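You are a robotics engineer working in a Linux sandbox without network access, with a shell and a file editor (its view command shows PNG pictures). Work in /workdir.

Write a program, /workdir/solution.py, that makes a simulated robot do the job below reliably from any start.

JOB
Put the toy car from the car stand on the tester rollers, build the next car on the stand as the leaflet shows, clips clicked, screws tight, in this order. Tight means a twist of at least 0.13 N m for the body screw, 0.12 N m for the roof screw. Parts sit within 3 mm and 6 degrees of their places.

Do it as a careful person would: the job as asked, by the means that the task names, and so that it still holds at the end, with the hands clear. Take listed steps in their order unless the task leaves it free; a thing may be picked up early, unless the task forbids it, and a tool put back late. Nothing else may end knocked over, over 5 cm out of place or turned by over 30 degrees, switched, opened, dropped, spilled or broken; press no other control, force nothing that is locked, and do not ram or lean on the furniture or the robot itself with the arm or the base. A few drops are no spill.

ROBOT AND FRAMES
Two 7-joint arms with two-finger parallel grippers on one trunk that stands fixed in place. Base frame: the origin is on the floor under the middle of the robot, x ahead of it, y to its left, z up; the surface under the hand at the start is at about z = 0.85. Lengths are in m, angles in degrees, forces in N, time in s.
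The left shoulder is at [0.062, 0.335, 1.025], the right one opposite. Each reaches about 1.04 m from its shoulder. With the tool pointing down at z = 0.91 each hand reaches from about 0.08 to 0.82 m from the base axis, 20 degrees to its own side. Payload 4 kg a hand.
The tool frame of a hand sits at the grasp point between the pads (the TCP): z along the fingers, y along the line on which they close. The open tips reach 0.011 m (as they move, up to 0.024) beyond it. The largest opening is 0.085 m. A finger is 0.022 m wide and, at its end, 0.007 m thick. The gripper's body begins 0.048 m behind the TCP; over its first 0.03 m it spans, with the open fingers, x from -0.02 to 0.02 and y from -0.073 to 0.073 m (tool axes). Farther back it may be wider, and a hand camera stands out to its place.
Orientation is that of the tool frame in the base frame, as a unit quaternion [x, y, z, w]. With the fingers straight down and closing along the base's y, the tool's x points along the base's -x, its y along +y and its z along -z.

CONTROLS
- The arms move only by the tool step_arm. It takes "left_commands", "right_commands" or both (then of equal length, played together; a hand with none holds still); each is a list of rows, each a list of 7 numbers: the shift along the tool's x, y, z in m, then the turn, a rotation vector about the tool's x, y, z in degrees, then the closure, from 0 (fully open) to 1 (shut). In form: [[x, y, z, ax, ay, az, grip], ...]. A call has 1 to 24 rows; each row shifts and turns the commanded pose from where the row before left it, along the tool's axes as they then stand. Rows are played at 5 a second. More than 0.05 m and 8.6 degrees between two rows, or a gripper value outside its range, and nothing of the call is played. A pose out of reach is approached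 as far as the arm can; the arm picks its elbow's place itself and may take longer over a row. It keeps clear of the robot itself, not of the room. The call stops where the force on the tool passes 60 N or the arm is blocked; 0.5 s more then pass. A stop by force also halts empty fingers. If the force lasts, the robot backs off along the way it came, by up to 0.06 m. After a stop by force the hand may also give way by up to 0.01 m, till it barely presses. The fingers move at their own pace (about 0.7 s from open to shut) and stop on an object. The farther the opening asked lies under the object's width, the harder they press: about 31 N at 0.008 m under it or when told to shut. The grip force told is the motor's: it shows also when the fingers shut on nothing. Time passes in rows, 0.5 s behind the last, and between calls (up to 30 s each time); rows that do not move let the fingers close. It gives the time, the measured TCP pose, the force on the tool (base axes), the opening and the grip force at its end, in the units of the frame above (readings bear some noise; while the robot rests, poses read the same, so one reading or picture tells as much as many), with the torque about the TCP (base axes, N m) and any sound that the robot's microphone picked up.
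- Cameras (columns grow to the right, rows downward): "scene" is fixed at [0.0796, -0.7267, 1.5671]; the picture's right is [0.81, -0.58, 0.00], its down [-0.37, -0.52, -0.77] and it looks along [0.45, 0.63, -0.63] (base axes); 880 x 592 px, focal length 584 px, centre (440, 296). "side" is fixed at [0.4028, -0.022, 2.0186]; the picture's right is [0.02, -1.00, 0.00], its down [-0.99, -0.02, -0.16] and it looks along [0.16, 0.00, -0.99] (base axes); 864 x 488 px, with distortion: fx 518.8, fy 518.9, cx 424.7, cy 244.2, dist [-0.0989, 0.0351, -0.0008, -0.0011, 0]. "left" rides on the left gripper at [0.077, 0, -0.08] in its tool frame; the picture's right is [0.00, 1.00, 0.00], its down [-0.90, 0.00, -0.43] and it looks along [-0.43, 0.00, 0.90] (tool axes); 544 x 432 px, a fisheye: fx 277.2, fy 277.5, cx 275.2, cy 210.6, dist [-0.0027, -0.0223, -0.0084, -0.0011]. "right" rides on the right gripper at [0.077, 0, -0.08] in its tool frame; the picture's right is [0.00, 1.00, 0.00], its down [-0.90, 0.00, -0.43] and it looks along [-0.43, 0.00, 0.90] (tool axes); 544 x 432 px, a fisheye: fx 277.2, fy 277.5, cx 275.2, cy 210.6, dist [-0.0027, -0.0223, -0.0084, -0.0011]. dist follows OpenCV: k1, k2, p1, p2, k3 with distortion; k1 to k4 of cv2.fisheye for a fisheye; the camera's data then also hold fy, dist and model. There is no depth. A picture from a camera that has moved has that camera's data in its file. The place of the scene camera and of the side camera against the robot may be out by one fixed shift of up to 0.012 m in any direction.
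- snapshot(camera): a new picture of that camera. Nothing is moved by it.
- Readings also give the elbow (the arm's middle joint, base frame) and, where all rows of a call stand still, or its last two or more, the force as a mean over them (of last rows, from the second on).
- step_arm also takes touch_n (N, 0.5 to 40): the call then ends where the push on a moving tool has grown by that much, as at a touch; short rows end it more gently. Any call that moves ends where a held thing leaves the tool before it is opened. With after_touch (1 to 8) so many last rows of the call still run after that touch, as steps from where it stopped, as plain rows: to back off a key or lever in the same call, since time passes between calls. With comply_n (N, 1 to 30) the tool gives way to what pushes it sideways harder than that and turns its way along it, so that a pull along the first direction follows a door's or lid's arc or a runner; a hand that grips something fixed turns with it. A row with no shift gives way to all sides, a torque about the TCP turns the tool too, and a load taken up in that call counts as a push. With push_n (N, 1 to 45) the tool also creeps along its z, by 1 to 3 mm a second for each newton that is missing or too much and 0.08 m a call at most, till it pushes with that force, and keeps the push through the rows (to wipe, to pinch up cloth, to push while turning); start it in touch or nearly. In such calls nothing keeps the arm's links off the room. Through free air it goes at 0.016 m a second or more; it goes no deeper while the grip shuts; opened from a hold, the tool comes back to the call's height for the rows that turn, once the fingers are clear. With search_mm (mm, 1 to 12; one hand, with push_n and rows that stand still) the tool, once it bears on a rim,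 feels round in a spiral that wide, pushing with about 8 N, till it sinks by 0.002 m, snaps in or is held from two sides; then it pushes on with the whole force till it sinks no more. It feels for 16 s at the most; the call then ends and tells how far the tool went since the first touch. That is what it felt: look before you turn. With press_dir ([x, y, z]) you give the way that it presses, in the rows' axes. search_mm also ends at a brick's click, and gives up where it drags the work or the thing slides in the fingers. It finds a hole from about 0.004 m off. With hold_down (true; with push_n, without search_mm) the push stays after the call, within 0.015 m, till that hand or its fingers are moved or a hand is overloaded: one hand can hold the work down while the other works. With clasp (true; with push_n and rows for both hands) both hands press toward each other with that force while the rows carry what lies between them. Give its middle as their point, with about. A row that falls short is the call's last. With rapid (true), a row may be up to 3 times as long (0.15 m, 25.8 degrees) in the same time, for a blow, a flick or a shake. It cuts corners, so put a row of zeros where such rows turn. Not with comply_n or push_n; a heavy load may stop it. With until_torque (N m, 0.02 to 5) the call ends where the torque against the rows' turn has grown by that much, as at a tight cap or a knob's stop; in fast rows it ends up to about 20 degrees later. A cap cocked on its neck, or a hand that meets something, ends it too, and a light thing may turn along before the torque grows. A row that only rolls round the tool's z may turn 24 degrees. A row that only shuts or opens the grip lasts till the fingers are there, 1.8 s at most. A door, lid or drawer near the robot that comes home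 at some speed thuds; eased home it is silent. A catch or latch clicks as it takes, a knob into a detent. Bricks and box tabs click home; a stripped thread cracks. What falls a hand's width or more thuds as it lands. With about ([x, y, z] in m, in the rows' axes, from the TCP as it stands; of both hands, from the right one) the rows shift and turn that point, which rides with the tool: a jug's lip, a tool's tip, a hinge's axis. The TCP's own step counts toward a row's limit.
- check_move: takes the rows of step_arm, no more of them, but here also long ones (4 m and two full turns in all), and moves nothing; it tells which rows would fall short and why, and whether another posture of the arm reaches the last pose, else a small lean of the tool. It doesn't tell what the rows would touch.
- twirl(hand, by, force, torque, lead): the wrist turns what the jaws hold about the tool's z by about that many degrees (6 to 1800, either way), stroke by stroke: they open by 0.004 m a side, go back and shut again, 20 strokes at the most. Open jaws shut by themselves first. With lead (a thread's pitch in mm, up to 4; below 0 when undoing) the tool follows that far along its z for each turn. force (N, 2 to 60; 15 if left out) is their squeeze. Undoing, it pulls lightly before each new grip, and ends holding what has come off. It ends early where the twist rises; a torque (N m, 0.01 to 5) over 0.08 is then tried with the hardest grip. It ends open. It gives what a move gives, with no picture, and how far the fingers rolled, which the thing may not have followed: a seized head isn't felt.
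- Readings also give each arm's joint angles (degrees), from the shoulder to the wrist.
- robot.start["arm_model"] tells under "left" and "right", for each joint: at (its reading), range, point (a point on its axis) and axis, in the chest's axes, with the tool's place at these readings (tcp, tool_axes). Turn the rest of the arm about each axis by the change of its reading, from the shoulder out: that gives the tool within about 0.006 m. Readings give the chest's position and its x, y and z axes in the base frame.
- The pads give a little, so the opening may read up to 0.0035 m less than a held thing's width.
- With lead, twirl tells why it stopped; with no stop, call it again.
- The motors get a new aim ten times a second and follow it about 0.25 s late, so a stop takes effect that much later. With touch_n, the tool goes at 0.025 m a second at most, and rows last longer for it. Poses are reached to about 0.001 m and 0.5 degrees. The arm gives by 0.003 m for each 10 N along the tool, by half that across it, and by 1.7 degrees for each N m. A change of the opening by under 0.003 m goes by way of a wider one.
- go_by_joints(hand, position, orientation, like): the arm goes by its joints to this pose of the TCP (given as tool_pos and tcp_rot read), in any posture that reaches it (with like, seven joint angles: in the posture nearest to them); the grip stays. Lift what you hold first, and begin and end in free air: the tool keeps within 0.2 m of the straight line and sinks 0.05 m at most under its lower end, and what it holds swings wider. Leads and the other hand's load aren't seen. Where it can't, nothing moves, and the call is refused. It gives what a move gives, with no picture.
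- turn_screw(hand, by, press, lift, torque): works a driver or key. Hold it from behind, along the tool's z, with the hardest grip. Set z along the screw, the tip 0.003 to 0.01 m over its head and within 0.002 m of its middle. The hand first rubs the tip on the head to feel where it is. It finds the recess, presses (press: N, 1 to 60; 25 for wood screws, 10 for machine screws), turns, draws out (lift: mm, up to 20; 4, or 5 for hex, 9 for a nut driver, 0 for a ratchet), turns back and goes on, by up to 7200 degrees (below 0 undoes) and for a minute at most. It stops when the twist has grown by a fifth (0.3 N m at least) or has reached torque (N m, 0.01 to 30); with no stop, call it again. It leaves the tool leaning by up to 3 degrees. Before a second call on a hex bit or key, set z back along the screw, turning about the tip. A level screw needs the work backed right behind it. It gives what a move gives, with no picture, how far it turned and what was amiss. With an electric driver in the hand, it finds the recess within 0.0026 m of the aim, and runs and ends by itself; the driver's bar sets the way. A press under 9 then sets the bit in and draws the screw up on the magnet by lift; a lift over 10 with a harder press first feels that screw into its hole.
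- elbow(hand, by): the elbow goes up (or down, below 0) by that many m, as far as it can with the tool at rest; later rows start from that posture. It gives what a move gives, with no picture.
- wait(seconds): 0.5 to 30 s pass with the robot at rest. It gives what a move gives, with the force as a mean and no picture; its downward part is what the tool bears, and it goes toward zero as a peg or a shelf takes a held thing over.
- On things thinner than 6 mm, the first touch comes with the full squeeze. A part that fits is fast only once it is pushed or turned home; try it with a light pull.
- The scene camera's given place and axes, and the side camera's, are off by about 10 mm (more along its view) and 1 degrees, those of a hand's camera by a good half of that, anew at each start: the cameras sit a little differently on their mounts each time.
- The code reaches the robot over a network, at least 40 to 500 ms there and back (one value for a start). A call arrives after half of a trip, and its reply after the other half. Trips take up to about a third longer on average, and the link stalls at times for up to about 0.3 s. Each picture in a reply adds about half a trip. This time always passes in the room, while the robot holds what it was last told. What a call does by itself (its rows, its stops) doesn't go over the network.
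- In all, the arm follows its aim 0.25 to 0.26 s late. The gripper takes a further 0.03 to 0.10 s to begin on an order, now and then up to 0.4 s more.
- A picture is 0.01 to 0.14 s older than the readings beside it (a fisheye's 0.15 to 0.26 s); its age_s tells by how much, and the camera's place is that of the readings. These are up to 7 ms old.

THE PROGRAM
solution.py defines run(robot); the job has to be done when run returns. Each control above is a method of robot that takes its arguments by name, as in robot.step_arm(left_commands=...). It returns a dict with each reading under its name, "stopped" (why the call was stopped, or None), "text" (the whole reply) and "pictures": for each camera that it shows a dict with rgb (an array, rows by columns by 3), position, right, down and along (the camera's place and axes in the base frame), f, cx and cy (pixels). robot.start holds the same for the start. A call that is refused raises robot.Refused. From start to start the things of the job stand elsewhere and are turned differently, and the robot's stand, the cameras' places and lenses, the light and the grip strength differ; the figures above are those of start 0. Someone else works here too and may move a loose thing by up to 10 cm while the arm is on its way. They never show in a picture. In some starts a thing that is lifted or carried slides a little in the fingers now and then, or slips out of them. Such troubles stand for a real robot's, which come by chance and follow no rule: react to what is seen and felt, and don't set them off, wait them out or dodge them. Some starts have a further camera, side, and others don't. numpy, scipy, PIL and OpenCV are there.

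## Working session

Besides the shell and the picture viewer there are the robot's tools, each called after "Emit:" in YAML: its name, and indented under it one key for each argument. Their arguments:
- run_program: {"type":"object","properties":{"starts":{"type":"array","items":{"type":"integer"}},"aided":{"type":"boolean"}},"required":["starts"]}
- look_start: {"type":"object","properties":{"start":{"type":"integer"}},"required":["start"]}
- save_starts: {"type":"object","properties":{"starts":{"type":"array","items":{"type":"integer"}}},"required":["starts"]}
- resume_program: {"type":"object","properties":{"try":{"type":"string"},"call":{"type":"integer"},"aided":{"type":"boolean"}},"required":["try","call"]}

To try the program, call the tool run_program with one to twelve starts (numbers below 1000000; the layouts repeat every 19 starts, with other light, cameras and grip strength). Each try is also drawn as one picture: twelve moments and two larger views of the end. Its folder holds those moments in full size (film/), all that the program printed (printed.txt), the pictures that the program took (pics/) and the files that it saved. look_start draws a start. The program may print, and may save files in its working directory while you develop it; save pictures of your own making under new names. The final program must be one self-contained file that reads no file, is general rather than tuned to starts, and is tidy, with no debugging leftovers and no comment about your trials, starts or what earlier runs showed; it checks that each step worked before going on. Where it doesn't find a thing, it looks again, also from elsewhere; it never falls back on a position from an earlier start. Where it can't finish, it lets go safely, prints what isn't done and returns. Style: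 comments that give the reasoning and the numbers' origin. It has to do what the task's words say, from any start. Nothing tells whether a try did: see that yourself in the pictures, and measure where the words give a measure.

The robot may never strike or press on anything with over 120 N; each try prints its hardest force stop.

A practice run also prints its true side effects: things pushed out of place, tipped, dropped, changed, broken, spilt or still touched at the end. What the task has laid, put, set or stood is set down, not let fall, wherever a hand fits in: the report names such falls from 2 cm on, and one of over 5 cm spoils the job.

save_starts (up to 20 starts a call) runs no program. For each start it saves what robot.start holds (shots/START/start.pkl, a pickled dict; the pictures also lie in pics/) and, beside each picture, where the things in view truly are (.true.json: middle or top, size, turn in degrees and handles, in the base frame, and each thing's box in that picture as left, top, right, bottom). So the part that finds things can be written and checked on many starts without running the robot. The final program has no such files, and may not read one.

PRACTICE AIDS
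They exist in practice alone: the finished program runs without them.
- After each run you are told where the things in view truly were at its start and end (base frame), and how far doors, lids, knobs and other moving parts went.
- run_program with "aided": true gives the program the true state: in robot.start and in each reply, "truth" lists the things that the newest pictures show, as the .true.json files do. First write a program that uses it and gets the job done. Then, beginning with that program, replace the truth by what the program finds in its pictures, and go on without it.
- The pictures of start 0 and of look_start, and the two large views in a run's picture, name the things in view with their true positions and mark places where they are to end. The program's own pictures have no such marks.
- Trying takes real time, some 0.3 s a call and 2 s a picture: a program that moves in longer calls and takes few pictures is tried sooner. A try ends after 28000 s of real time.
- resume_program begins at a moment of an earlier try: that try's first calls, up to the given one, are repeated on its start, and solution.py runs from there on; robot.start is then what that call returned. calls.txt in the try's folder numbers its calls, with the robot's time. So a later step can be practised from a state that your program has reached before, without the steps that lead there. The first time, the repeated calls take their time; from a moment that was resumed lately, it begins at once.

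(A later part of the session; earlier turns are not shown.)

View /workdir/dev/a.png

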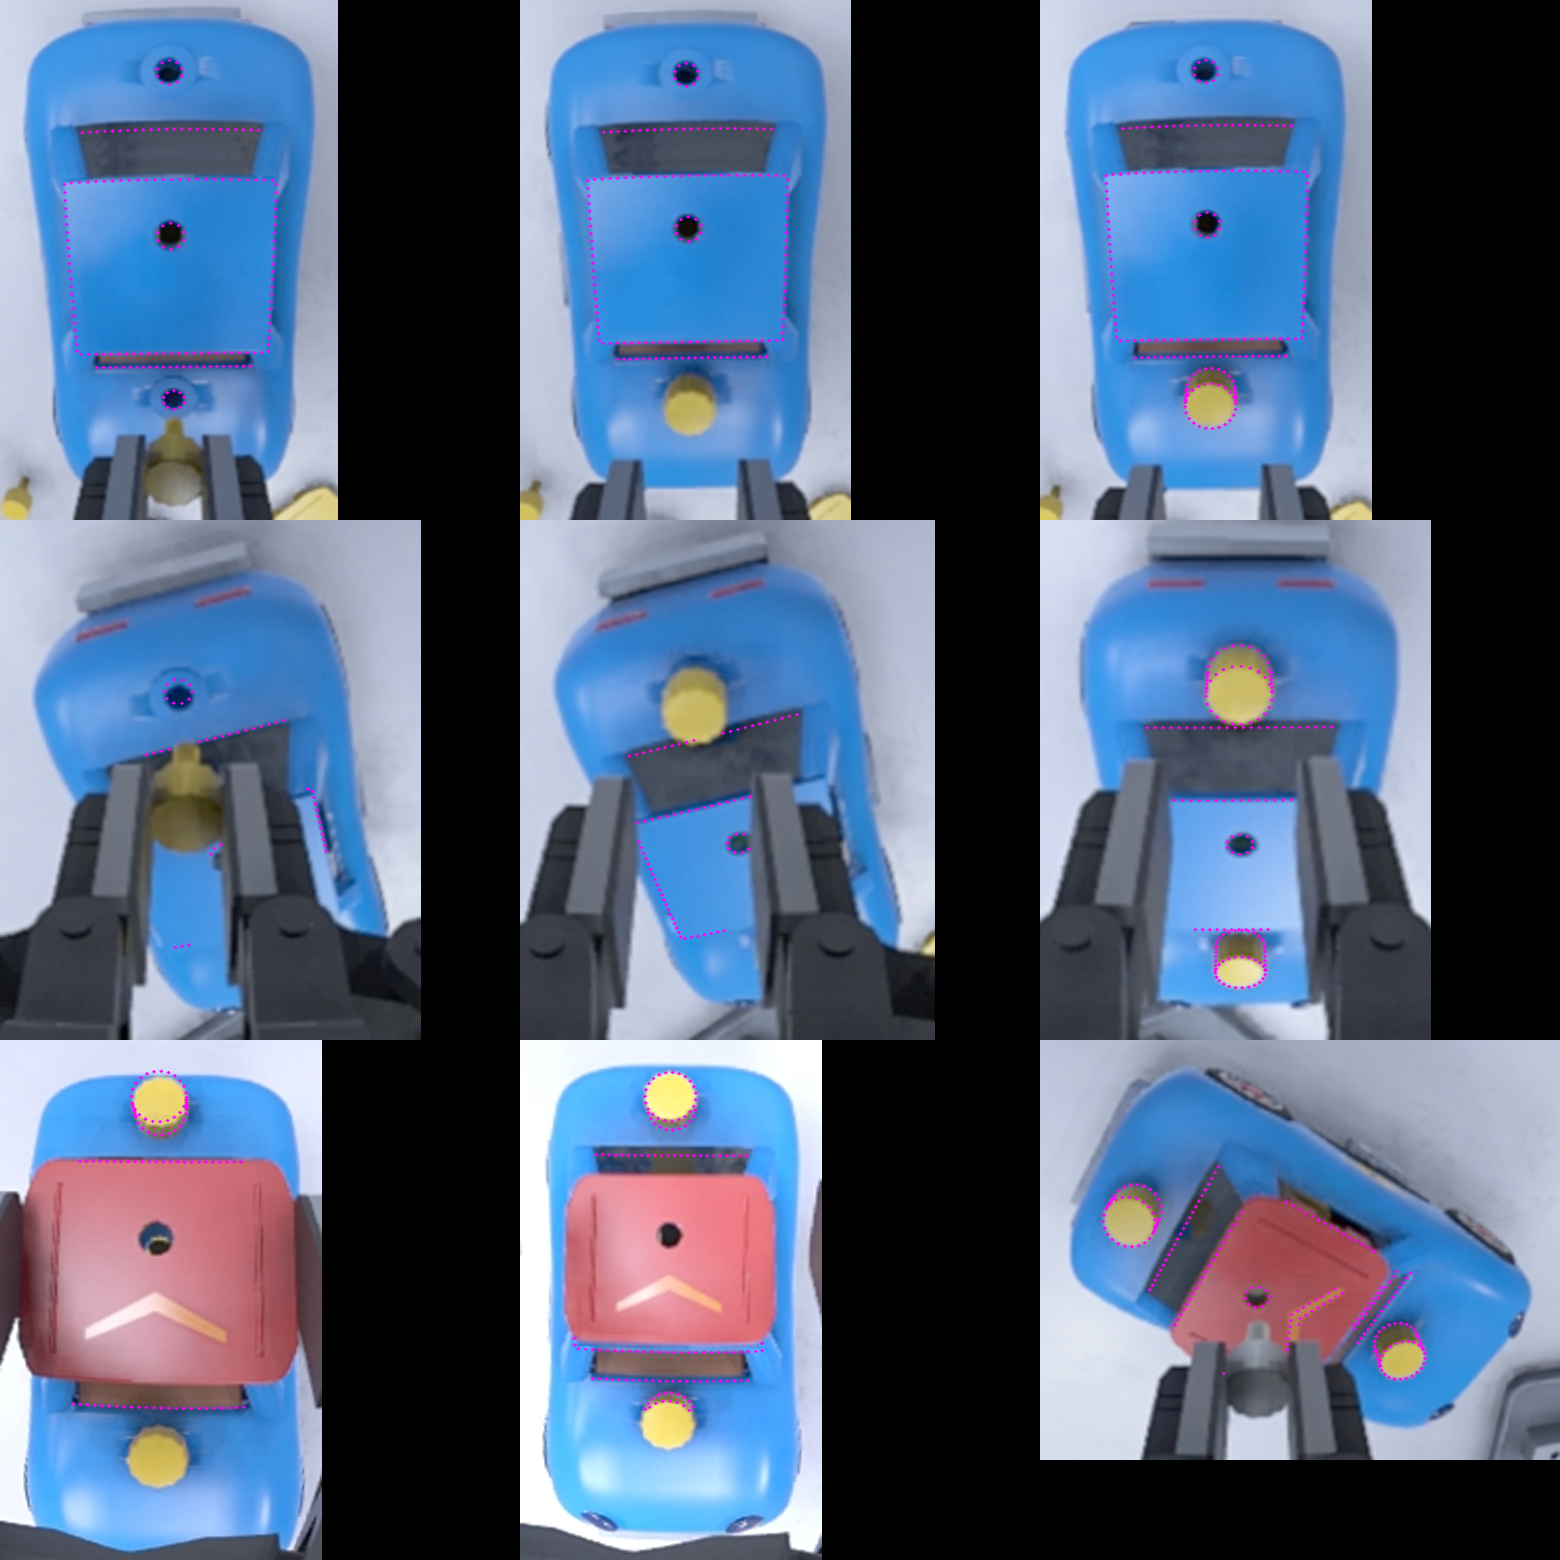

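```bash
cd /workdir; wc -l dev/src/*.py dev/hook2.py dev/mock.py; cat dev/src/10_geometry.py
```

```text
   226 dev/src/10_geometry.py
    85 dev/src/20_shapes.py
   254 dev/src/30_vision.py
    69 dev/src/35_calibration.py
   247 dev/src/37_finding.py
   215 dev/src/40_arm.py
   167 dev/src/50_parts.py
   179 dev/src/60_bench.py
   323 dev/src/70_job.py
    68 dev/hook2.py
   126 dev/mock.py
  1959 total
import functools
import itertools

import cv2
import numpy as np
from scipy.optimize import least_squares
from scipy.spatial.transform import Rotation

MM = 0.001
UP = np.array([0.0, 0.0, 1.0])


# ----------------------------------------------------------------------------
# Poses are 4 x 4 matrices, in metres.
# ----------------------------------------------------------------------------

def turn(vector):
    """The rotation matrix of a rotation vector given in degrees."""
    return Rotation.from_rotvec(np.radians(vector)).as_matrix()


def turn_vector(rot):
    return np.degrees(Rotation.from_matrix(rot).as_rotvec())


def frame(point=(0, 0, 0), rot=None, yaw=0.0):
    pose = np.eye(4)
    pose[:3, :3] = turn([0, 0, yaw]) if rot is None else rot
    pose[:3, 3] = point
    return pose


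def offset(x=0.0, y=0.0, z=0.0, yaw=0.0):
    """A pose given in millimetres and degrees."""
    return frame(np.array([x, y, z]) * MM, yaw=yaw)


def inverse(pose):
    return frame(-pose[:3, :3].T @ pose[:3, 3], pose[:3, :3].T)


def apply(pose, points):
    return np.asarray(points, float) @ pose[:3, :3].T + pose[:3, 3]


def shifted(pose, shift):
    return frame(pose[:3, 3] + shift, pose[:3, :3])


def raised(pose, height):
    return shifted(pose, UP * height)


def yaw_of(pose):
    return np.degrees(np.arctan2(pose[1, 0] - pose[0, 1], pose[0, 0] + pose[1, 1]))


def tilt_of(pose):
    return np.degrees(np.arccos(np.clip(pose[2, 2], -1, 1)))


def upright(pose):
    return tilt_of(pose) < 25


def wrap(angle, period=360.0):
    return (angle + period / 2) % period - period / 2


def unit(vectors):
    return vectors / (np.linalg.norm(vectors, axis=-1, keepdims=True) + 1e-12)


def first(pair):
    return pair[0]


def flat_distance(a, b):
    return np.hypot(a[0] - b[0], a[1] - b[1])


class Shape:
    """A thing's outline, in millimetres in its own frame.

    boxes: (x0, x1, y0, y1, z0, z1). rods: (axis, centre, radius, from, to),
    the centre given in the two other coordinates. marks: lines of points that
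    show on the surface. cores: boxes that only hide what lies behind them.
    """

    STEP = 2 * MM  # between edge samples: some 4 pixels in a close view

    def __init__(self, boxes=(), rods=(), marks=(), cores=()):
        self.boxes = np.array([*boxes, *cores], float).reshape(-1, 3, 2) * MM
        self.rods = [(axis, np.array(centre) * MM, radius * MM, low * MM, high * MM)
                     for axis, centre, radius, low, high in rods]
        lines = [np.array(mark, float) * MM for mark in marks]
        self.hulls = [np.array(list(itertools.product(*box))) for box in self.boxes]
        for corners in self.hulls[:len(boxes)]:
            lines += [corners[[i, i | bit]] for i in range(8) for bit in (1, 2, 4) if not i & bit]
        for axis, centre, radius, low, high in rods:
            rims = [np.array(circle(axis, centre, radius, end)) * MM for end in (low, high)]
            lines += rims
            self.hulls.append(np.vstack(rims))
        samples = [self._sample(line) for line in lines] or [(np.zeros((0, 3)),) * 2]
        self.points, self.tangents = (np.vstack(part) for part in zip(*samples))
        self.corners = np.vstack(self.hulls or lines)
        self.low, self.high = self.corners.min(0), self.corners.max(0)
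        self.middle = (self.low + self.high) / 2
        self.radius = np.linalg.norm(self.high - self.low) / 2

    def _sample(self, line):
        legs = np.diff(line, axis=0)
        ends = np.cumsum(np.linalg.norm(legs, axis=1))
        count = max(1, int(round(ends[-1] / self.STEP)))
        at = (np.arange(count) + 0.5) * ends[-1] / count
        leg = np.searchsorted(ends, at)
        return line[leg + 1] - unit(legs[leg]) * (ends[leg] - at)[:, None], unit(legs[leg])

    def edges(self, eye):
        """Edge samples and their tangents, with the rods' flanks as seen from eye."""
        points, tangents = [self.points], [self.tangents]
        for axis, centre, radius, low, high in self.rods:
            away = np.delete(eye, axis) - centre
            share = radius / max(np.linalg.norm(away), radius)
            along, across = unit(away), unit(np.array([-away[1], away[0]]))
            for side in (-1, 1):
                foot = centre + radius * (share * along + side * np.sqrt(1 - share ** 2) * across)
                flank = self._sample(np.array([np.insert(foot, axis, end) for end in (low, high)]))
                points.append(flank[0])
                tangents.append(flank[1])
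        return np.vstack(points), np.vstack(tangents)

    def distance(self, points):
        """From each point to the solid; below 0 inside it."""
        gaps = [np.maximum(box[:, 0] - points, points - box[:, 1]) for box in self.boxes]
        for axis, centre, radius, low, high in self.rods:
            across = np.linalg.norm(np.delete(points, axis, axis=1) - centre, axis=1) - radius
            gaps.append(np.stack([across, np.maximum(low - points[:, axis], points[:, axis] - high)], 1))
        return np.min([np.linalg.norm(np.maximum(gap, 0), axis=1) + np.minimum(gap.max(1), 0) for gap in gaps], 0)

    def filling(self, step, inset=0.0):
        """Points that fill the solid, at most step apart, out to inset under its surface."""
        def spaced(low, high):
            margin = min(inset, (high - low) / 3)
            return np.linspace(low + margin, high - margin, int(np.ceil((high - low) / step)) + 1)

        points = [point for box in self.boxes for point in itertools.product(*(spaced(*side) for side in box))]
        for axis, centre, radius, low, high in self.rods:
            angles = np.linspace(0, 2 * np.pi, max(4, int(2 * np.pi * radius / step)), endpoint=False)
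            ring = centre + max(radius - inset, 0) * np.stack([np.cos(angles), np.sin(angles)], 1)
            points += [np.insert(spot, axis, level) for spot in ring for level in spaced(low, high)]
        return np.array(points)

    def crust(self):
        """Points all over the solid's surface."""
        points = self.filling(4 * MM)
        return points[self.distance(points) > -MM]

    def gap(self, pose, points, far=0.03):
        """How near the points come to the solid at pose; far at the most."""
        local = apply(inverse(pose), points)
        near = local[((local > self.low - far) & (local < self.high + far)).all(1)]
        return self.distance(near).min(initial=far)

    def lowest(self, pose):
        return apply(pose, self.corners)[:, 2].min()

    def hides(self, eye, points, skin=0.15 * MM):
        """Which of the points the solid, shrunk by skin, hides from eye."""
        ray = points - eye
        ray[np.abs(ray) < 1e-9] = 1e-9
        near = (self.boxes[:, :, 0] + skin - eye) / ray[:, None]
        far = (self.boxes[:, :, 1] - skin - eye) / ray[:, None]
        enter, leave = np.minimum(near, far).max(2), np.maximum(near, far).min(2)
        hidden = ((enter < leave) & (enter < 1) & (leave > 0)).any(1)
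        for axis, centre, radius, low, high in self.rods:
            start, way = np.delete(eye, axis) - centre, np.delete(ray, axis, axis=1)
            a, b = (way * way).sum(1), way @ start
            root = np.sqrt(np.maximum(b * b - a * (start @ start - (radius - skin) ** 2), 0))
            near = (low + skin - eye[axis]) / ray[:, axis]
            far = (high - skin - eye[axis]) / ray[:, axis]
            enter = np.maximum((-b - root) / a, np.minimum(near, far))
            leave = np.minimum((-b + root) / a, np.maximum(near, far))
            hidden |= (enter < leave) & (enter < 1) & (leave > 0)
        return hidden


class Group:
    """Shapes that move as one, for fitting. members: (shape, its pose in the group's frame)."""

    def __init__(self, members):
        self.members = members
        self.middle = apply(members[0][1], members[0][0].middle)

    def edges(self, eye):
        points, tangents = [], []
        for shape, pose in self.members:
            own = shape.edges(apply(inverse(pose), eye))
            points.append(apply(pose, own[0]))
            tangents.append(own[1] @ pose[:3, :3].T)
        return np.vstack(points), np.vstack(tangents)

    def hides(self, eye, points):
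        return np.any([shape.hides(apply(inverse(pose), eye), apply(inverse(pose), points))
                       for shape, pose in self.members], 0)


def circle(axis, centre, radius, level):
    angles = np.linspace(0, 2 * np.pi, 25)
    return [np.insert(np.array(centre) + radius * np.array([np.cos(a), np.sin(a)]), axis, level)
            for a in angles]


def block(width, length, low, high, x=0.0, y=0.0):
    return (x - width / 2, x + width / 2, y - length / 2, y + length / 2, low, high)


def lifted(marks, y, z):
    return [np.array(mark) + (0, y, z) for mark in marks]


def outline(width, length, z, x=0.0, y=0.0):
    return [(x + i * width / 2, y + j * length / 2, z)
            for i, j in ((-1, -1), (1, -1), (1, 1), (-1, 1), (-1, -1))]
```

```bash
cd /workdir; cat dev/src/40_arm.py
```

```text
# ----------------------------------------------------------------------------
# Moving an arm.
# ----------------------------------------------------------------------------

FULL_OPENING = 0.085
WRIST = 0.31  # from the TCP back to the wrist's centre (arm_model)
UPPER_ARM, FOREARM = 0.421, 0.314
STRETCH = 0.722  # shoulder to wrist: 0.735 with the elbow straight, less a margin
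POINTING_DOWN = np.diag([-1.0, 1.0, -1.0])
FINGER_HALF = 10.7  # half a finger's width, in mm


class Trouble(Exception):
    """A step went wrong; the caller looks again or gives up."""


def hand_pose(point, yaw, lean=0.0):
    """The tool pointing down, turned by yaw, then leaning its tips toward its camera's side."""
    return frame(point, turn([0, 0, yaw]) @ POINTING_DOWN @ turn([0, lean, 0]))


def lean_and_yaw(pose):
    """Split a tool's orientation into a lean (a level rotation vector) and a yaw."""
    axis = np.cross(-UP, pose[:3, 2])
    lean = unit(axis) * np.degrees(np.arctan2(np.linalg.norm(axis), -pose[2, 2]))
    return lean, yaw_of(turn(-lean) @ pose[:3, :3] @ POINTING_DOWN)


def viewpoint(target, distance, yaw, slant):
    """The tool pose whose camera looks at target from distance, slant degrees off the plumb."""
    tool = hand_pose((0, 0, 0), yaw, 25.5 - slant)
    camera = tool @ CAMERA
    return shifted(tool, np.asarray(target) - distance * camera[:3, 2] - camera[:3, 3])


@functools.cache
def hand_solid(width):
    """The room that the hand takes, its fingers width mm apart.

    A finger is 6.5 mm thick at its end and twice that from 5.5 mm up. Linkage,
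    wrist and camera are known less well and get some millimetres to spare.
    """
    inner, tip = width / 2, finger_reach(width * MM) / MM
    fingers = [(-FINGER_HALF, FINGER_HALF, *sorted([side * inner, side * (inner + thick)]), tip - 45, tip - back)
               for side in (-1, 1) for thick, back in ((6.5, 0), (13.3, 5.5))]
    span = min(inner + 45, 75)
    return Shape(cores=[*fingers, (-20, 20, -span, span, -80, tip - 38), (20, 105, -40, 40, -115, -55)],
                 rods=[(2, (0, 0), 50, -360, -75)])


class Arm:
    def __init__(self, robot, side):
        self.robot, self.side = robot, side
        self.sign = 1 if side == "left" else -1
        self.shoulder = np.array([0.062, 0.335 * self.sign, 1.025])
        # Beside the bench's work area, where the other hand never goes.
        self.park = hand_pose((0.3, 0.55 * self.sign, 1.15), 120 * self.sign)
        self.reply = robot.start
        self.aim = self.tool  # the commanded pose, which rows are counted from
        self.closure = 0.0
        self.mount = None  # the camera's error, once it is calibrated
        self.load, self.hold = None, None  # the part in the fingers, and its pose in the tool frame
        self.gripped = 0.0  # the opening with the part in the fingers
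        self.heard = ""
        self.refused = []  # poses that proved to be out of reach

    @property
    def tool(self):
        return frame(self.reply[self.side + "_tool_pos"],
                     Rotation.from_quat(self.reply[self.side + "_tcp_rot"]).as_matrix())

    @property
    def width(self):
        return self.reply[self.side + "_gripper_width"]

    def call(self, control, **arguments):
        try:
            reply = getattr(self.robot, control)(**arguments)
        except self.robot.Refused as refusal:
            raise Trouble(f"{control} was refused: {refusal}") from refusal
        self.heard += " ".join(line for line in reply["text"].splitlines() if line.startswith("heard"))
        if self.side + "_tool_pos" in reply:
            self.reply = reply
        return reply

    def heading(self, point):
        return np.degrees(np.arctan2(point[1] - self.shoulder[1], point[0] - self.shoulder[0]))

    def roll(self, pose):
        """The tool's yaw against the arm's heading, 0 to 360: the last joint's ends lie at both."""
        return (lean_and_yaw(pose)[1] - self.heading(pose[:3, 3] - WRIST * pose[:3, 2])) % 360

    def extends_to(self, pose):
        """Whether elbow and wrist allow the pose. The wrist bends by 120 degrees at the most."""
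        line = pose[:3, 3] - WRIST * pose[:3, 2] - self.shoulder
        length = np.linalg.norm(line)
        if not 0.26 < length < STRETCH:
            return False
        angle = np.arccos((length ** 2 + FOREARM ** 2 - UPPER_ARM ** 2) / (2 * length * FOREARM))
        forearm = turn(unit(np.cross(UP, line)) * np.degrees(angle)) @ unit(line)
        return forearm @ pose[:3, 2] > np.cos(np.radians(112))

    def reaches(self, pose):
        trunk_gap = np.linalg.norm(apply(pose, [(0.1, 0, -0.08), (0, 0, -WRIST)])[:, :2], axis=1).min()
        return (self.extends_to(pose) and trunk_gap > 0.18 and 20 < self.roll(pose) < 340
                and not any(np.linalg.norm((pose - bad)[:3] * [0.1, 0.1, 0.1, 1]) < 0.04 for bad in self.refused))

    def drawn_in(self, pose):
        """A high pose, moved toward the shoulder if it is too far out."""
        inward = (self.shoulder - pose[:3, 3] + WRIST * pose[:3, 2]) * [1, 1, 0]
        return next(filter(self.extends_to, (shifted(pose, inward * share) for share in np.arange(0, 0.3, 0.015))), pose)

    def path(self, poses, step):
        """Rows through the poses, eased at both ends, never rolling across the last joint's gap."""
        knots = []
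        for pose in poses:
            lean, yaw = lean_and_yaw(pose)
            knots.append([*pose[:3, 3], *lean, wrap(yaw - self.roll(pose)) + self.roll(pose)])
        knots = np.array(knots)
        legs = np.diff(knots, axis=0)
        # Rows may hold 50 mm and 8.6 degrees. On a leaning hand, lean and yaw partly add up.
        lean, yaw = np.linalg.norm(legs[:, 3:6], axis=1), np.abs(legs[:, 6])
        cost = np.maximum(np.linalg.norm(legs[:, :3], axis=1) / step, np.sqrt(lean ** 2 + yaw ** 2 + 1.2 * lean * yaw) / 8.2)
        marks = np.concatenate([[0], np.cumsum(cost + 1e-6)])
        pace = np.ones(int(np.ceil(marks[-1])))
        if step > 0.005 and marks[-1] > 1:
            pace = np.concatenate([[0.5], pace[1:], [0.5, 0.2]])
        at = np.cumsum(pace) / pace.sum() * marks[-1]
        rows = np.stack([np.interp(at, marks, column) for column in knots.T], 1)
        return [frame(row[:3], turn(row[3:6]) @ hand_pose(row[:3], row[6])[:3, :3]) for row in rows]

    def _play(self, poses, **options):
        """Play absolute poses as rows. Returns whether a touch that was asked for stopped them."""
        for start in range(0, len(poses), 24):
            chain = [self.aim, *poses[start:start + 24]]
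            steps = [inverse(a) @ b for a, b in zip(chain, chain[1:])]
            rows = [[*map(float, s[:3, 3]), *map(float, turn_vector(s[:3, :3])), self.closure] for s in steps]
            reply = self.call("step_arm", **{self.side + "_commands": rows}, **options)
            self.aim = chain[-1]
            if "out of reach" in reply["text"]:
                self.aim = self.tool
                self.refused.append(poses[-1])
                raise Trouble("a pose is out of reach")
            if reply["stopped"]:
                self.aim = self._stopping_place(chain)
            if self.load and self.width < max(2 * MM, self.gripped - 3 * MM):
                raise Trouble("it slipped out of the fingers")
            if reply["stopped"] and not options:
                raise Trouble(f"the move was stopped: {reply['stopped']}")
            if reply["stopped"]:
                return True
        return False

    def _stopping_place(self, chain):
        """After a stop the commanded pose lies on the rows' line, as far along as the tool got."""
        tool = self.tool
        between = [frame(a[:3, 3] + share * (b - a)[:3, 3],
                         a[:3, :3] @ turn(share * turn_vector(a[:3, :3].T @ b[:3, :3])))
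                   for a, b in zip(chain, chain[1:]) for share in np.linspace(0, 1, 11)]
        misses = [np.linalg.norm((pose - tool)[:3] * [0.1, 0.1, 0.1, 1]) for pose in between]
        return between[int(np.argmin(misses))] if min(misses) < 3 * MM else tool

    def move(self, *goals, step=0.045, rest=False):
        """Move through the goals. Pictures are up to 0.26 s old, so the hand rests before one."""
        self._play(self.path([self.aim, *goals], step) + [goals[-1]] * (2 if rest else 0))

    def rise(self, height, rest=False):
        self.move(raised(self.aim, height), step=0.015, rest=rest)

    def feel(self, depth, force, step=0.002):
        """Go down slowly until the push has grown by force. Returns whether it has."""
        return self._play(self.path([self.aim, raised(self.aim, -depth)], step), touch_n=force)

    def settle(self, goal, within=0.5 * MM, tries=3):
        """Reach a pose closely. The joints stick by about 1 mm; a dying wiggle frees them."""
        wiggle = [frame(goal[:3, 3] + 1.2 * MM * size, goal[:3, :3] @ turn([0.3 * size] * 3))
                  for size in np.linspace(1, 0, 9) * (-1) ** np.arange(9)]
        for _ in range(tries):
            self._play(self.path([self.aim, goal], 0.015) + wiggle)
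            tool = self.tool
            if flat_distance(tool[:3, 3], goal[:3, 3]) < within and abs(tool[2, 3] - goal[2, 3]) < 2 * within:
                return
            # Most of what is left is an offset of the commanded pose: count rows from there.
            self.aim = frame(goal[:3, 3] + 0.75 * (tool - goal)[:3, 3],
                             turn(0.75 * turn_vector(tool[:3, :3] @ goal[:3, :3].T)) @ goal[:3, :3])

    def set_opening(self, width):
        """The opening for the moves to come."""
        self.closure = float(np.clip(1 - width / FULL_OPENING, 0, 1))

    def open_to(self, width):
        self.set_opening(width)
        self._play([self.aim])

    def ratchet(self, angle, squeezed, torque):
        """Grip, roll by angle, let go and roll back, as often as fits into one call.

        Returns how far it rolled, or 0 if the twist grew by torque.
        """
        count = int(np.ceil(angle / 24))  # a row that only rolls may turn 24 degrees
        rows = [[0, 0, 0, 0, 0, roll, closure]
                for closure, way in ((1 - squeezed / FULL_OPENING, 1), (self.closure, -1))
                for roll in (0, *[way * angle / count] * count, 0)]
        strokes = 24 // len(rows)
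        if not self.call("step_arm", **{self.side + "_commands": rows * strokes}, until_torque=torque)["stopped"]:
            return angle * strokes
        self.aim = self.tool
        self._play([self.aim])
        return 0

    def look(self):
        reply = self.call("snapshot", camera=self.side)
        mount = np.eye(4) if self.mount is None else self.mount
        return View(reply["pictures"][self.side], self.tool[:3, 3], self.width, mount)
```

```bash
cd /workdir; cat dev/src/50_parts.py
```

```text
# ----------------------------------------------------------------------------
# The parts: how they look, where the fingers take them and where they go.
# ----------------------------------------------------------------------------

class Grasp:
    """A way to hold a part.

    tips: the middle of the finger ends in the part's frame, in mm. yaw: 90 and
    270 close along the part's x, 0 and 180 along its y. width and opening are
    in mm. cost: how much worse it is than the best, in mm of clearance.
    """

    def __init__(self, tips, yaw, lean, width, opening, cost=0.0, rest=np.eye(4)):
        tool = inverse(rest) @ hand_pose(np.array(tips) * MM, yaw, lean) @ frame(-UP * finger_reach(width * MM))
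        self.hold = inverse(tool)
        self.width, self.opening, self.cost = width, opening, cost


def grasps(tips, yaws, width, opening, cost=0.0, leans=(0,)):
    """Grasps in several yaws and leans. A leaning finger's corner reaches lower than its middle."""
    return [Grasp(np.add(tips, (0, 0, FINGER_HALF * abs(np.sin(np.radians(lean))))), yaw, lean, width, opening,
                  cost + abs(lean) / 6) for yaw in yaws for lean in leans]


def toppled_grasps(kind, bulk):
    """Grasps on the bulk of a part that lies on its side or stands on its head.

    One that leans by 60 degrees toward the part's foot leans by 30 the other way
    once the part is stood up, and either way the hand stays clear of the bench.
    """
    found = []
    for rest in kind.rests[1:]:
        centre = apply(rest, bulk.middle) / MM
        footward = np.degrees(np.arctan2(-rest[1, 2], -rest[0, 2]))
        for heading, lean in itertools.product((footward, footward + 180), (0, 45, 60)):
            way, across = turn([0, 0, heading]).T[:2]
            sine, cosine = np.sin(np.radians(lean)), np.cos(np.radians(lean))
            width = np.ptp(apply(rest, bulk.corners) @ across) / MM
            # The pads' lower corner goes 6 mm under the bulk's middle, and 7 mm of the part stay free.
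            free = (apply(rest, kind.shape.corners) / MM - centre) @ way
            tips = centre + way * (min(7.5, free.max() - 7) if lean else 0)
            tips[2] = max(centre[2] - 6, 1.8) + FINGER_HALF * sine
            found.append(Grasp(tips, heading + 180, lean, round(width), round(width) + 10, 8 + cosine, rest))
    return found


class Thing:
    """Something on the bench; pose is None until it is found.

    area: where to search for it. room: what the hands keep out of, if that is more than its shape.
    """

    def __init__(self, name, kind, area, room=None):
        self.name, self.kind, self.shape, self.area = name, kind, kind.shape, area
        self.room = room or kind.shape
        self.pose = None
        self.fixed = False  # in its place for good


PARTS_AREA = (0.235, 0.67, -0.56, 0.45)  # the front of the bench, as far as the hands can pick from it
STAND_AREA = (0.5, 0.8, 0.0, 0.42)


class Part(Thing):
    """Something that goes to place, a pose in the frame of the thing base.

    entry: for how many mm of its way down it can catch on something. missed:
    it has caught if it stops that many mm high. push: the force, in N, that
    seats it. clips: whether it has to click. sweep: by how many degrees to either
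    side the fingers have room to turn it, if it is a screw.
    """

    def __init__(self, name, kind, ways, base, place, entry=9, missed=4.5, push=8, clips=False, sweep=0,
                 area=PARTS_AREA):
        super().__init__(name, kind, area)
        self.grasps, self.base, self.place = ways, base, offset(*place)
        self.entry, self.missed, self.push, self.clips, self.sweep = entry * MM, missed * MM, push, clips, sweep
        self.bumps = np.zeros((0, 3))  # where a finger may have come down on something unseen
        self.doubted = None  # a pose at which the last look before a grasp did not show it

    @property
    def goal(self):
        return self.base.pose @ self.place

    def misplacement(self, goal):
        """How far the part is from a pose, as a share of what the job allows: 3 mm and 6 degrees."""
        errors = [inverse(twin) @ self.pose for twin in self.kind.twins(goal)]
        spin = 360 / ROUND / 2 if self.kind.symmetry == ROUND else 0
        return min(max(np.linalg.norm(apply(error, self.shape.middle) - self.shape.middle) / (3 * MM),
                       tilt_of(error) / 6, (abs(yaw_of(error)) - spin) / 6) for error in errors)


SIDES = [(90, 0, 0), (0, 90, 0), (-90, 0, 0), (0, -90, 0)]
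ACROSS, ALONG = (90, 270), (0, 180)
STAND_TOP = BENCH + 37.3 * MM


def fixtures():
    """The tester, the driver and the stand."""
    return (Thing("tester", Kind(TESTER, "teal", Shape(cores=TESTER_CORES), (0, 0)), (0.6, 1.0, -0.35, 0.2)),
            Thing("driver", Kind(DRIVER, "orange", Shape(rods=[DRIVER_CAP]), (0, 0), ROUND), (0.5, 0.85, -0.5, 0.05),
                  Shape(cores=[block(66, 66, 0, 220)])),
            Thing("stand", Kind(STAND, "grey", levels=(33, 33), symmetry=2), STAND_AREA))


def steps(tester, stand):
    """The old car, then the new one's parts in the leaflet's order."""
    # Car, body and roof are taken with the hand leaning rearward: so the right arm reaches tester and stand.
    rearward = dict(yaws=[270], leans=(45, 52), cost=-7.5)
    old_car = Part("old car", Kind(CAR, "blue", Shape(cores=BODY_CORES[:3]), (36, 44)),
                   grasps((0, 31.5, 40.7), width=56, opening=75, **rearward),
                   tester, (0, 0, ROLLER_TOP + 8), entry=10, missed=5, push=3, area=STAND_AREA)
    chassis = Part("chassis", Kind(CHASSIS, "dark", levels=(0, 16), tilt=5),
                   grasps((0, 1.5, 3.5), ACROSS, 57, 74, leans=(0, 10, -10)),
                   stand, (0, 0, 0), entry=7, missed=2.3, push=5)

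    def clipped(name, kind, ways):
        return Part(name, kind, ways, chassis, (*PEGS[name], DECK), clips=True)

    # The fingers have room between an axle's block and its wheels only for their thin ends.
    motor_axle = clipped("motor axle", Kind(MOTOR_AXLE, "orange", Shape(cores=[block(36, 22, 0, 20)]), (0, 8)),
                         grasps((0, 0, 14.5), ACROSS, 36, 42, leans=(0, 12, -12)))
    wheels = Shape(cores=[block(10, 26, 0, 18, x) for x in (-36, 36)])
    front_axle = clipped("front axle", Kind(FRONT_AXLE, "black", wheels, (0, 8), symmetry=2),
                         grasps((0, 0, 12.3), [90], 30, 36, leans=(0, 12, -12)))

    kind = Kind(HORN, "green", symmetry=2, falls=SIDES[:2])
    horn = clipped("horn", kind, [*grasps((0, 0, 6.5), [90], 30, 40, leans=(0, 12, -12)),
                                  *grasps((0, 0, 10.5), [90], 30, 40, cost=9),
                                  *grasps((0, 0, 10.5), [0], 12, 22, cost=10), *toppled_grasps(kind, HORN)])
    kind = Kind(BALLAST, "grey", levels=(0, 4), symmetry=ROUND, rings=(9.5, 5.5),
                accent=("dark", circle(2, (0, 0), 2, 16.1)[::4]), falls=SIDES[:1])
    ballast = Part("ballast ring", kind, [*grasps((0, 2, 5), [90], 18, 30),
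                                          *grasps((0, 0, 10), [90], 18, 30, cost=5), *toppled_grasps(kind, BALLAST)],
                   chassis, (0, FRONT_POST, DECK), entry=23, missed=6)
    kind = Kind(SEAT, "tan", falls=SIDES)
    ways = [*grasps((0, 7.5, 22), ALONG, 5, 16, leans=(0, 12, -12)), *grasps((0, 0, 10), ACROSS, 19, 30, cost=6),
            *toppled_grasps(kind, SEAT)]
    seats = [clipped(name, kind, ways) for name in ("left seat", "right seat")]
    slab = Shape(cores=[block(44, 9, 0, 35)])
    kind = Kind(DASHBOARD, "brown", slab, accent=("dark", circle(1, (12, 27.5), 3, 8.6)[::4]), falls=SIDES)
    dashboard = clipped("dashboard", kind, [*grasps((0, 0, 18), ACROSS, 44, 54, leans=(0, 12, -12)),
                                            *grasps((-7, 0, 25), ALONG, 9, 20, cost=6), *toppled_grasps(kind, slab)])

    body = Part("body", Kind(BODY, "blue", levels=(0, 8)),
                [*grasps((0, 20.4, 39.5), width=52, opening=66, **rearward),
                 *grasps((0, 15.9, 42), ACROSS, 52, 66, cost=3)],
                chassis, (0, 0, BODY_FOOT), entry=30, missed=3)
    roof = Part("roof", Kind(ROOF, "red", levels=(0, 18)),
                [*grasps((0, 7.8, -2.9), width=56, opening=70, **rearward),
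                 *grasps((0, 0, 1.5), ACROSS, 56, 70, cost=3)],
                body, ROOF_PLACE, entry=7, missed=2.3, clips=True)

    def screw(name, kind, base, y, top, sweep):
        ways = [*grasps((0, 0, 21), [90], 15, 28, leans=(0, 12, -12)),
                *toppled_grasps(kind, Shape(rods=[SCREW_HEAD]))]
        return Part(name, kind, ways, base, (0, y, top - SHANK + THREAD), entry=13, missed=6, push=4, sweep=sweep)

    head = dict(skin=Shape(rods=[SCREW_HEAD]), levels=(0, 4), symmetry=ROUND, falls=[SIDES[0], (180, 0, 0)])
    yellow = Kind(SCREW, "yellow", **head)
    white = Kind(SCREW, "grey", rings=(7.5,), accent=("white", circle(2, (0, 0), 4, 28.1)[::4]), **head)
    # The cabin, 22 mm behind the front screw and 27 mm before the rear one, limits the fingers' sweep.
    return [old_car, chassis, motor_axle, front_axle, horn, ballast, *seats, dashboard, body,
            screw("front body screw", yellow, body, FRONT_POST, BOSS_TOP, 28),
            screw("rear body screw", yellow, body, REAR_POST, BOSS_TOP, 45),
            roof, screw("roof screw", white, roof, ROOF_HOLE, 7, 72)]
```

```bash
cd /workdir; cat dev/src/60_bench.py
```

```text
# ----------------------------------------------------------------------------
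# Knowing what is where, and moving the hands among it.
# ----------------------------------------------------------------------------

# Each view: the point looked at (x, y), its distance, the hand's roll and the camera's slant.
# They cover the parts' area from all sides, which the calibration needs too.
SURVEY = {"left": [(0.42, 0.26, 0.28, 45, 0), (0.52, 0.20, 0.26, 95, 30), (0.62, 0.20, 0.26, 120, 5),
                   (0.62, 0.24, 0.27, 205, 25), (0.44, 0.17, 0.23, 200, 30), (0.35, 0.10, 0.26, 255, 15),
                   (0.47, 0.02, 0.22, 305, 0), (0.44, -0.08, 0.28, 230, 35), (0.49, 0.07, 0.2, 150, 5),
                   (0.36, -0.03, 0.25, 70, 35)],
          "right": [(0.40, -0.40, 0.26, 45, 0), (0.46, -0.36, 0.27, 95, 30), (0.38, -0.30, 0.22, 150, 10),
                    (0.38, -0.24, 0.27, 200, 30), (0.34, -0.16, 0.25, 255, 15), (0.44, -0.16, 0.22, 305, 5),
                    (0.38, -0.12, 0.25, 70, 35), (0.42, -0.2, 0.2, 150, 5), (0.46, -0.02, 0.28, 200, 35)]}
# Views of tester and driver, from above the driver's top.
FAR_VIEWS = [hand_pose((x, y, 1.13), 180, 45) for x, y in ((0.66, 0.0), (0.56, -0.16), (0.55, -0.31))]

LOWEST_WAY = BENCH + 0.07  # bins and loose things that are not tracked stand up to 55 mm high
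LIKELY, SURE = 0.2, 0.33  # scores: worth a close look, and good enough to grasp


class Bench:
    def __init__(self, robot):
        self.left, self.right = self.arms = Arm(robot, "left"), Arm(robot, "right")
        self.tester, self.driver, self.stand = fixtures()
        self.parts = steps(self.tester, self.stand)
        self.things = [self.tester, self.driver, *self.parts]
        self.overview = []  # the views of the last survey
        self.surveys = 0
        self.footing = None  # a polygon that is surely over the bench

    def known(self, *but):
        return [(thing.shape, thing.pose) for thing in self.things if thing.pose is not None and thing not in but]

    def obstacles(self, *but):
        return np.vstack([np.zeros((0, 3)), *(apply(thing.pose, thing.room.crust) for thing in self.things
                                              if thing.pose is not None and thing not in but)])

    def travel(self, arm, goal, rest=False):
        """Go to a pose, no higher than needed to pass over everything, with the other hand out of the way."""
        for other in self.arms:
            if other is not arm and goal is not arm.park and flat_distance(other.aim[:3, 3], other.park[:3, 3]) > 0.05:
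                self.travel(other, other.park)
        solids = [(hand_solid(85), np.eye(4)), (hand_solid(10), np.eye(4))]
        solids += [(arm.load.shape, arm.hold)] if arm.load else []
        points = self.obstacles(arm.load)
        for level in np.arange(LOWEST_WAY, BENCH + 0.3, 0.02):
            way = [arm.drawn_in(raised(pose, max(0.0, level - min(shape.lowest(pose @ at) for shape, at in solids))))
                   for pose in (arm.aim, goal)]
            if all(shape.gap(pose @ at, points) > 0.02 for pose in arm.path(way, 0.03) for shape, at in solids):
                break
        arm.move(*way, goal, step=0.035 if arm.load else 0.045, rest=rest)

    def look_from(self, arm, pose):
        self.travel(arm, pose, rest=True)
        return arm.look()

    def survey(self):
        """Look over the whole bench, each time from other sides, and find all that is not yet in its place."""
        twist = (0, 12, -12)[self.surveys % 3]
        self.surveys += 1
        self.overview = []
        for arm in self.arms:
            arm.set_opening(FULL_OPENING)
            views = [self.look_from(arm, viewpoint((x, y, BENCH + 0.01), distance,
                                                   arm.heading((x, y)) + arm.sign * roll + twist, slant))
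                     for x, y, distance, roll, slant in SURVEY[arm.side]]
            if arm is self.right:
                views += [self.look_from(arm, pose) for pose in FAR_VIEWS]
            if arm.mount is None:
                mount, pairs = calibrate(views)
                if pairs < 60:
                    raise Trouble(f"the {arm.side} camera could not be calibrated")
                arm.mount = mount
            for view in views:
                view.mount(arm.mount)
            self.overview += views
        self.take_stock()

    def take_stock(self):
        loose = [thing for thing in self.things if not thing.fixed]
        for thing in loose:
            thing.pose = None
        # Coloured things first: grey and dark ones are easier to tell once those are ruled out.
        for thing in sorted(loose, key=lambda thing: thing.kind.colour in ("dark", "black", "grey")):
            found = find(thing.kind, self.overview, thing.area, self.known())
            if found and (found[0][0] > LIKELY or thing is self.driver):
                thing.pose = found[0][1]
        self.tester.fixed, self.driver.fixed = self.tester.pose is not None, self.driver.pose is not None
        self.note_stand()
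        if self.footing is None:
            spots = [part.pose[:2, 3] for part in self.parts if part.pose is not None]
            self.footing = cv2.convexHull(np.float32(spots)) if len(spots) > 2 else None

    def note_stand(self):
        """The stand is grey on white and hidden under the old car, whose pose is the surer sign of it."""
        car = self.parts[0]
        if car.fixed and self.stand.pose is None:
            found = find(self.stand.kind, self.overview, self.stand.area, self.known())
            if found and found[0][0] > LIKELY:
                # Its front is the end toward the robot.
                self.stand.pose = max(self.stand.kind.twins(found[0][1]), key=lambda pose: pose[0, 1])
        elif car.pose is not None and abs(car.pose[2, 3] - STAND_TOP - BODY_FOOT * MM) < 4 * MM:
            if self.stand.pose is None or flat_distance(self.stand.pose[:3, 3], car.pose[:3, 3]) < 3 * MM:
                self.stand.pose = frame([*car.pose[:2, 3], STAND_TOP], yaw=yaw_of(car.pose))

    def looks_at(self, target, yaws, distance, slants):
        """Views of a point from about these yaws, by the first hand that can take them all."""
        points = self.obstacles()

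        def nearest(arm, yaw):
            options = sorted(itertools.product(slants, (0, 30, -30, 60, -60)),
                             key=lambda option: slants.index(option[0]) + abs(option[1]) / 40)
            poses = (viewpoint(target, distance, yaw + aside, slant) for slant, aside in options)
            return next((pose for pose in poses if arm.reaches(pose) and hand_solid(60).gap(pose, points) > 0.012), None)

        # The left hand fits most parts, so it looks wherever it could also pick.
        arms = self.arms if self.left.extends_to(hand_pose(target + 0.06 * UP, 0)) else self.arms[::-1]
        plans = [(arm, [pose for pose in (nearest(arm, yaw) for yaw in yaws) if pose is not None]) for arm in arms]
        arm, poses = max(plans, key=lambda plan: len(plan[1]))
        arm.set_opening(0.06)
        poses.sort(key=arm.roll)
        if poses and abs(arm.roll(poses[-1]) - arm.roll(arm.aim)) < abs(arm.roll(poses[0]) - arm.roll(arm.aim)):
            poses.reverse()
        return [self.look_from(arm, pose) for pose in poses]

    def study(self, part, pose):
        """Two close views from opposite sides of a rough pose. Returns the score, the pose and the views."""
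        kind, others = part.kind, self.known(part)
        distance = 0.15 + 0.4 * kind.shape.radius
        views = self.looks_at(apply(pose, kind.shape.middle), yaw_of(pose) + np.array([60, 240]), distance, (40, 25, 10))
        best = refine(kind, pose, views, others)
        if len(views) > 1 and not kind.large:
            # From afar a small part can be taken for the same part turned or toppled.
            anew = find(kind, views, square(apply(pose, kind.centre), 0.03), others)
            best = max([either_way(kind, best, views, others), *anew], key=first)
        return *best, views

    def guesses(self, part):
        """Where a part may be: where it was, near there (it may be moved by 10 cm), then anywhere."""
        if part.pose is not None:
            last = part.pose
            yield last
            views = self.looks_at(np.array([*last[:2, 3], BENCH]), (60, 180, 300), 0.3, (15, 0, 30))
            found = find(part.kind, views, square(last[:2, 3], 0.16), self.known(part)) if len(views) > 1 else []
            yield from [pose for score, pose in found[:2] if score > LIKELY]
        self.survey()
        yield from [pose for score, pose in find(part.kind, self.overview, part.area, self.known(part))[:3]
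                    if score > LIKELY]

    def locate(self, part):
        """Make sure of a part's pose. Returns the close views of it and its score in them."""
        for guess in self.guesses(part):
            score, pose, views = self.study(part, guess)
            if score > SURE:
                part.pose = pose
                self.note_stand()
                return views, score
        raise Trouble("it was not found")

    def free_spots(self, part):
        """Bare places on bench or tray with room for a part and the fingers, the best first."""
        if self.footing is None:
            return []
        cell, reach = 2.5 * MM, part.shape.radius + 0.02
        grid, _, clutter = edge_field(self.overview, PARTS_AREA, cell, BENCH + 2 * MM)
        bare = consensus(self.overview, "bare", at_height(grid, BENCH + 2 * MM))
        mess = cv2.blur(np.float32(clutter + np.maximum(0.7 - bare, 0)), (int(2 * reach / cell),) * 2)
        points = self.obstacles(part)[:, :2]
        spots = []
        for k in np.argsort(mess[::4, ::4], axis=None):
            spot = grid[::4, ::4].reshape(-1, 2)[k]
            if (cv2.pointPolygonTest(self.footing, tuple(map(float, spot)), True) > 0.02
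                    and all(flat_distance(spot, other) > 0.05 for other in spots)
                    and np.linalg.norm(points - spot, axis=1).min() > reach):
                spots.append(spot)
                if len(spots) == 12:
                    break
        return spots
```

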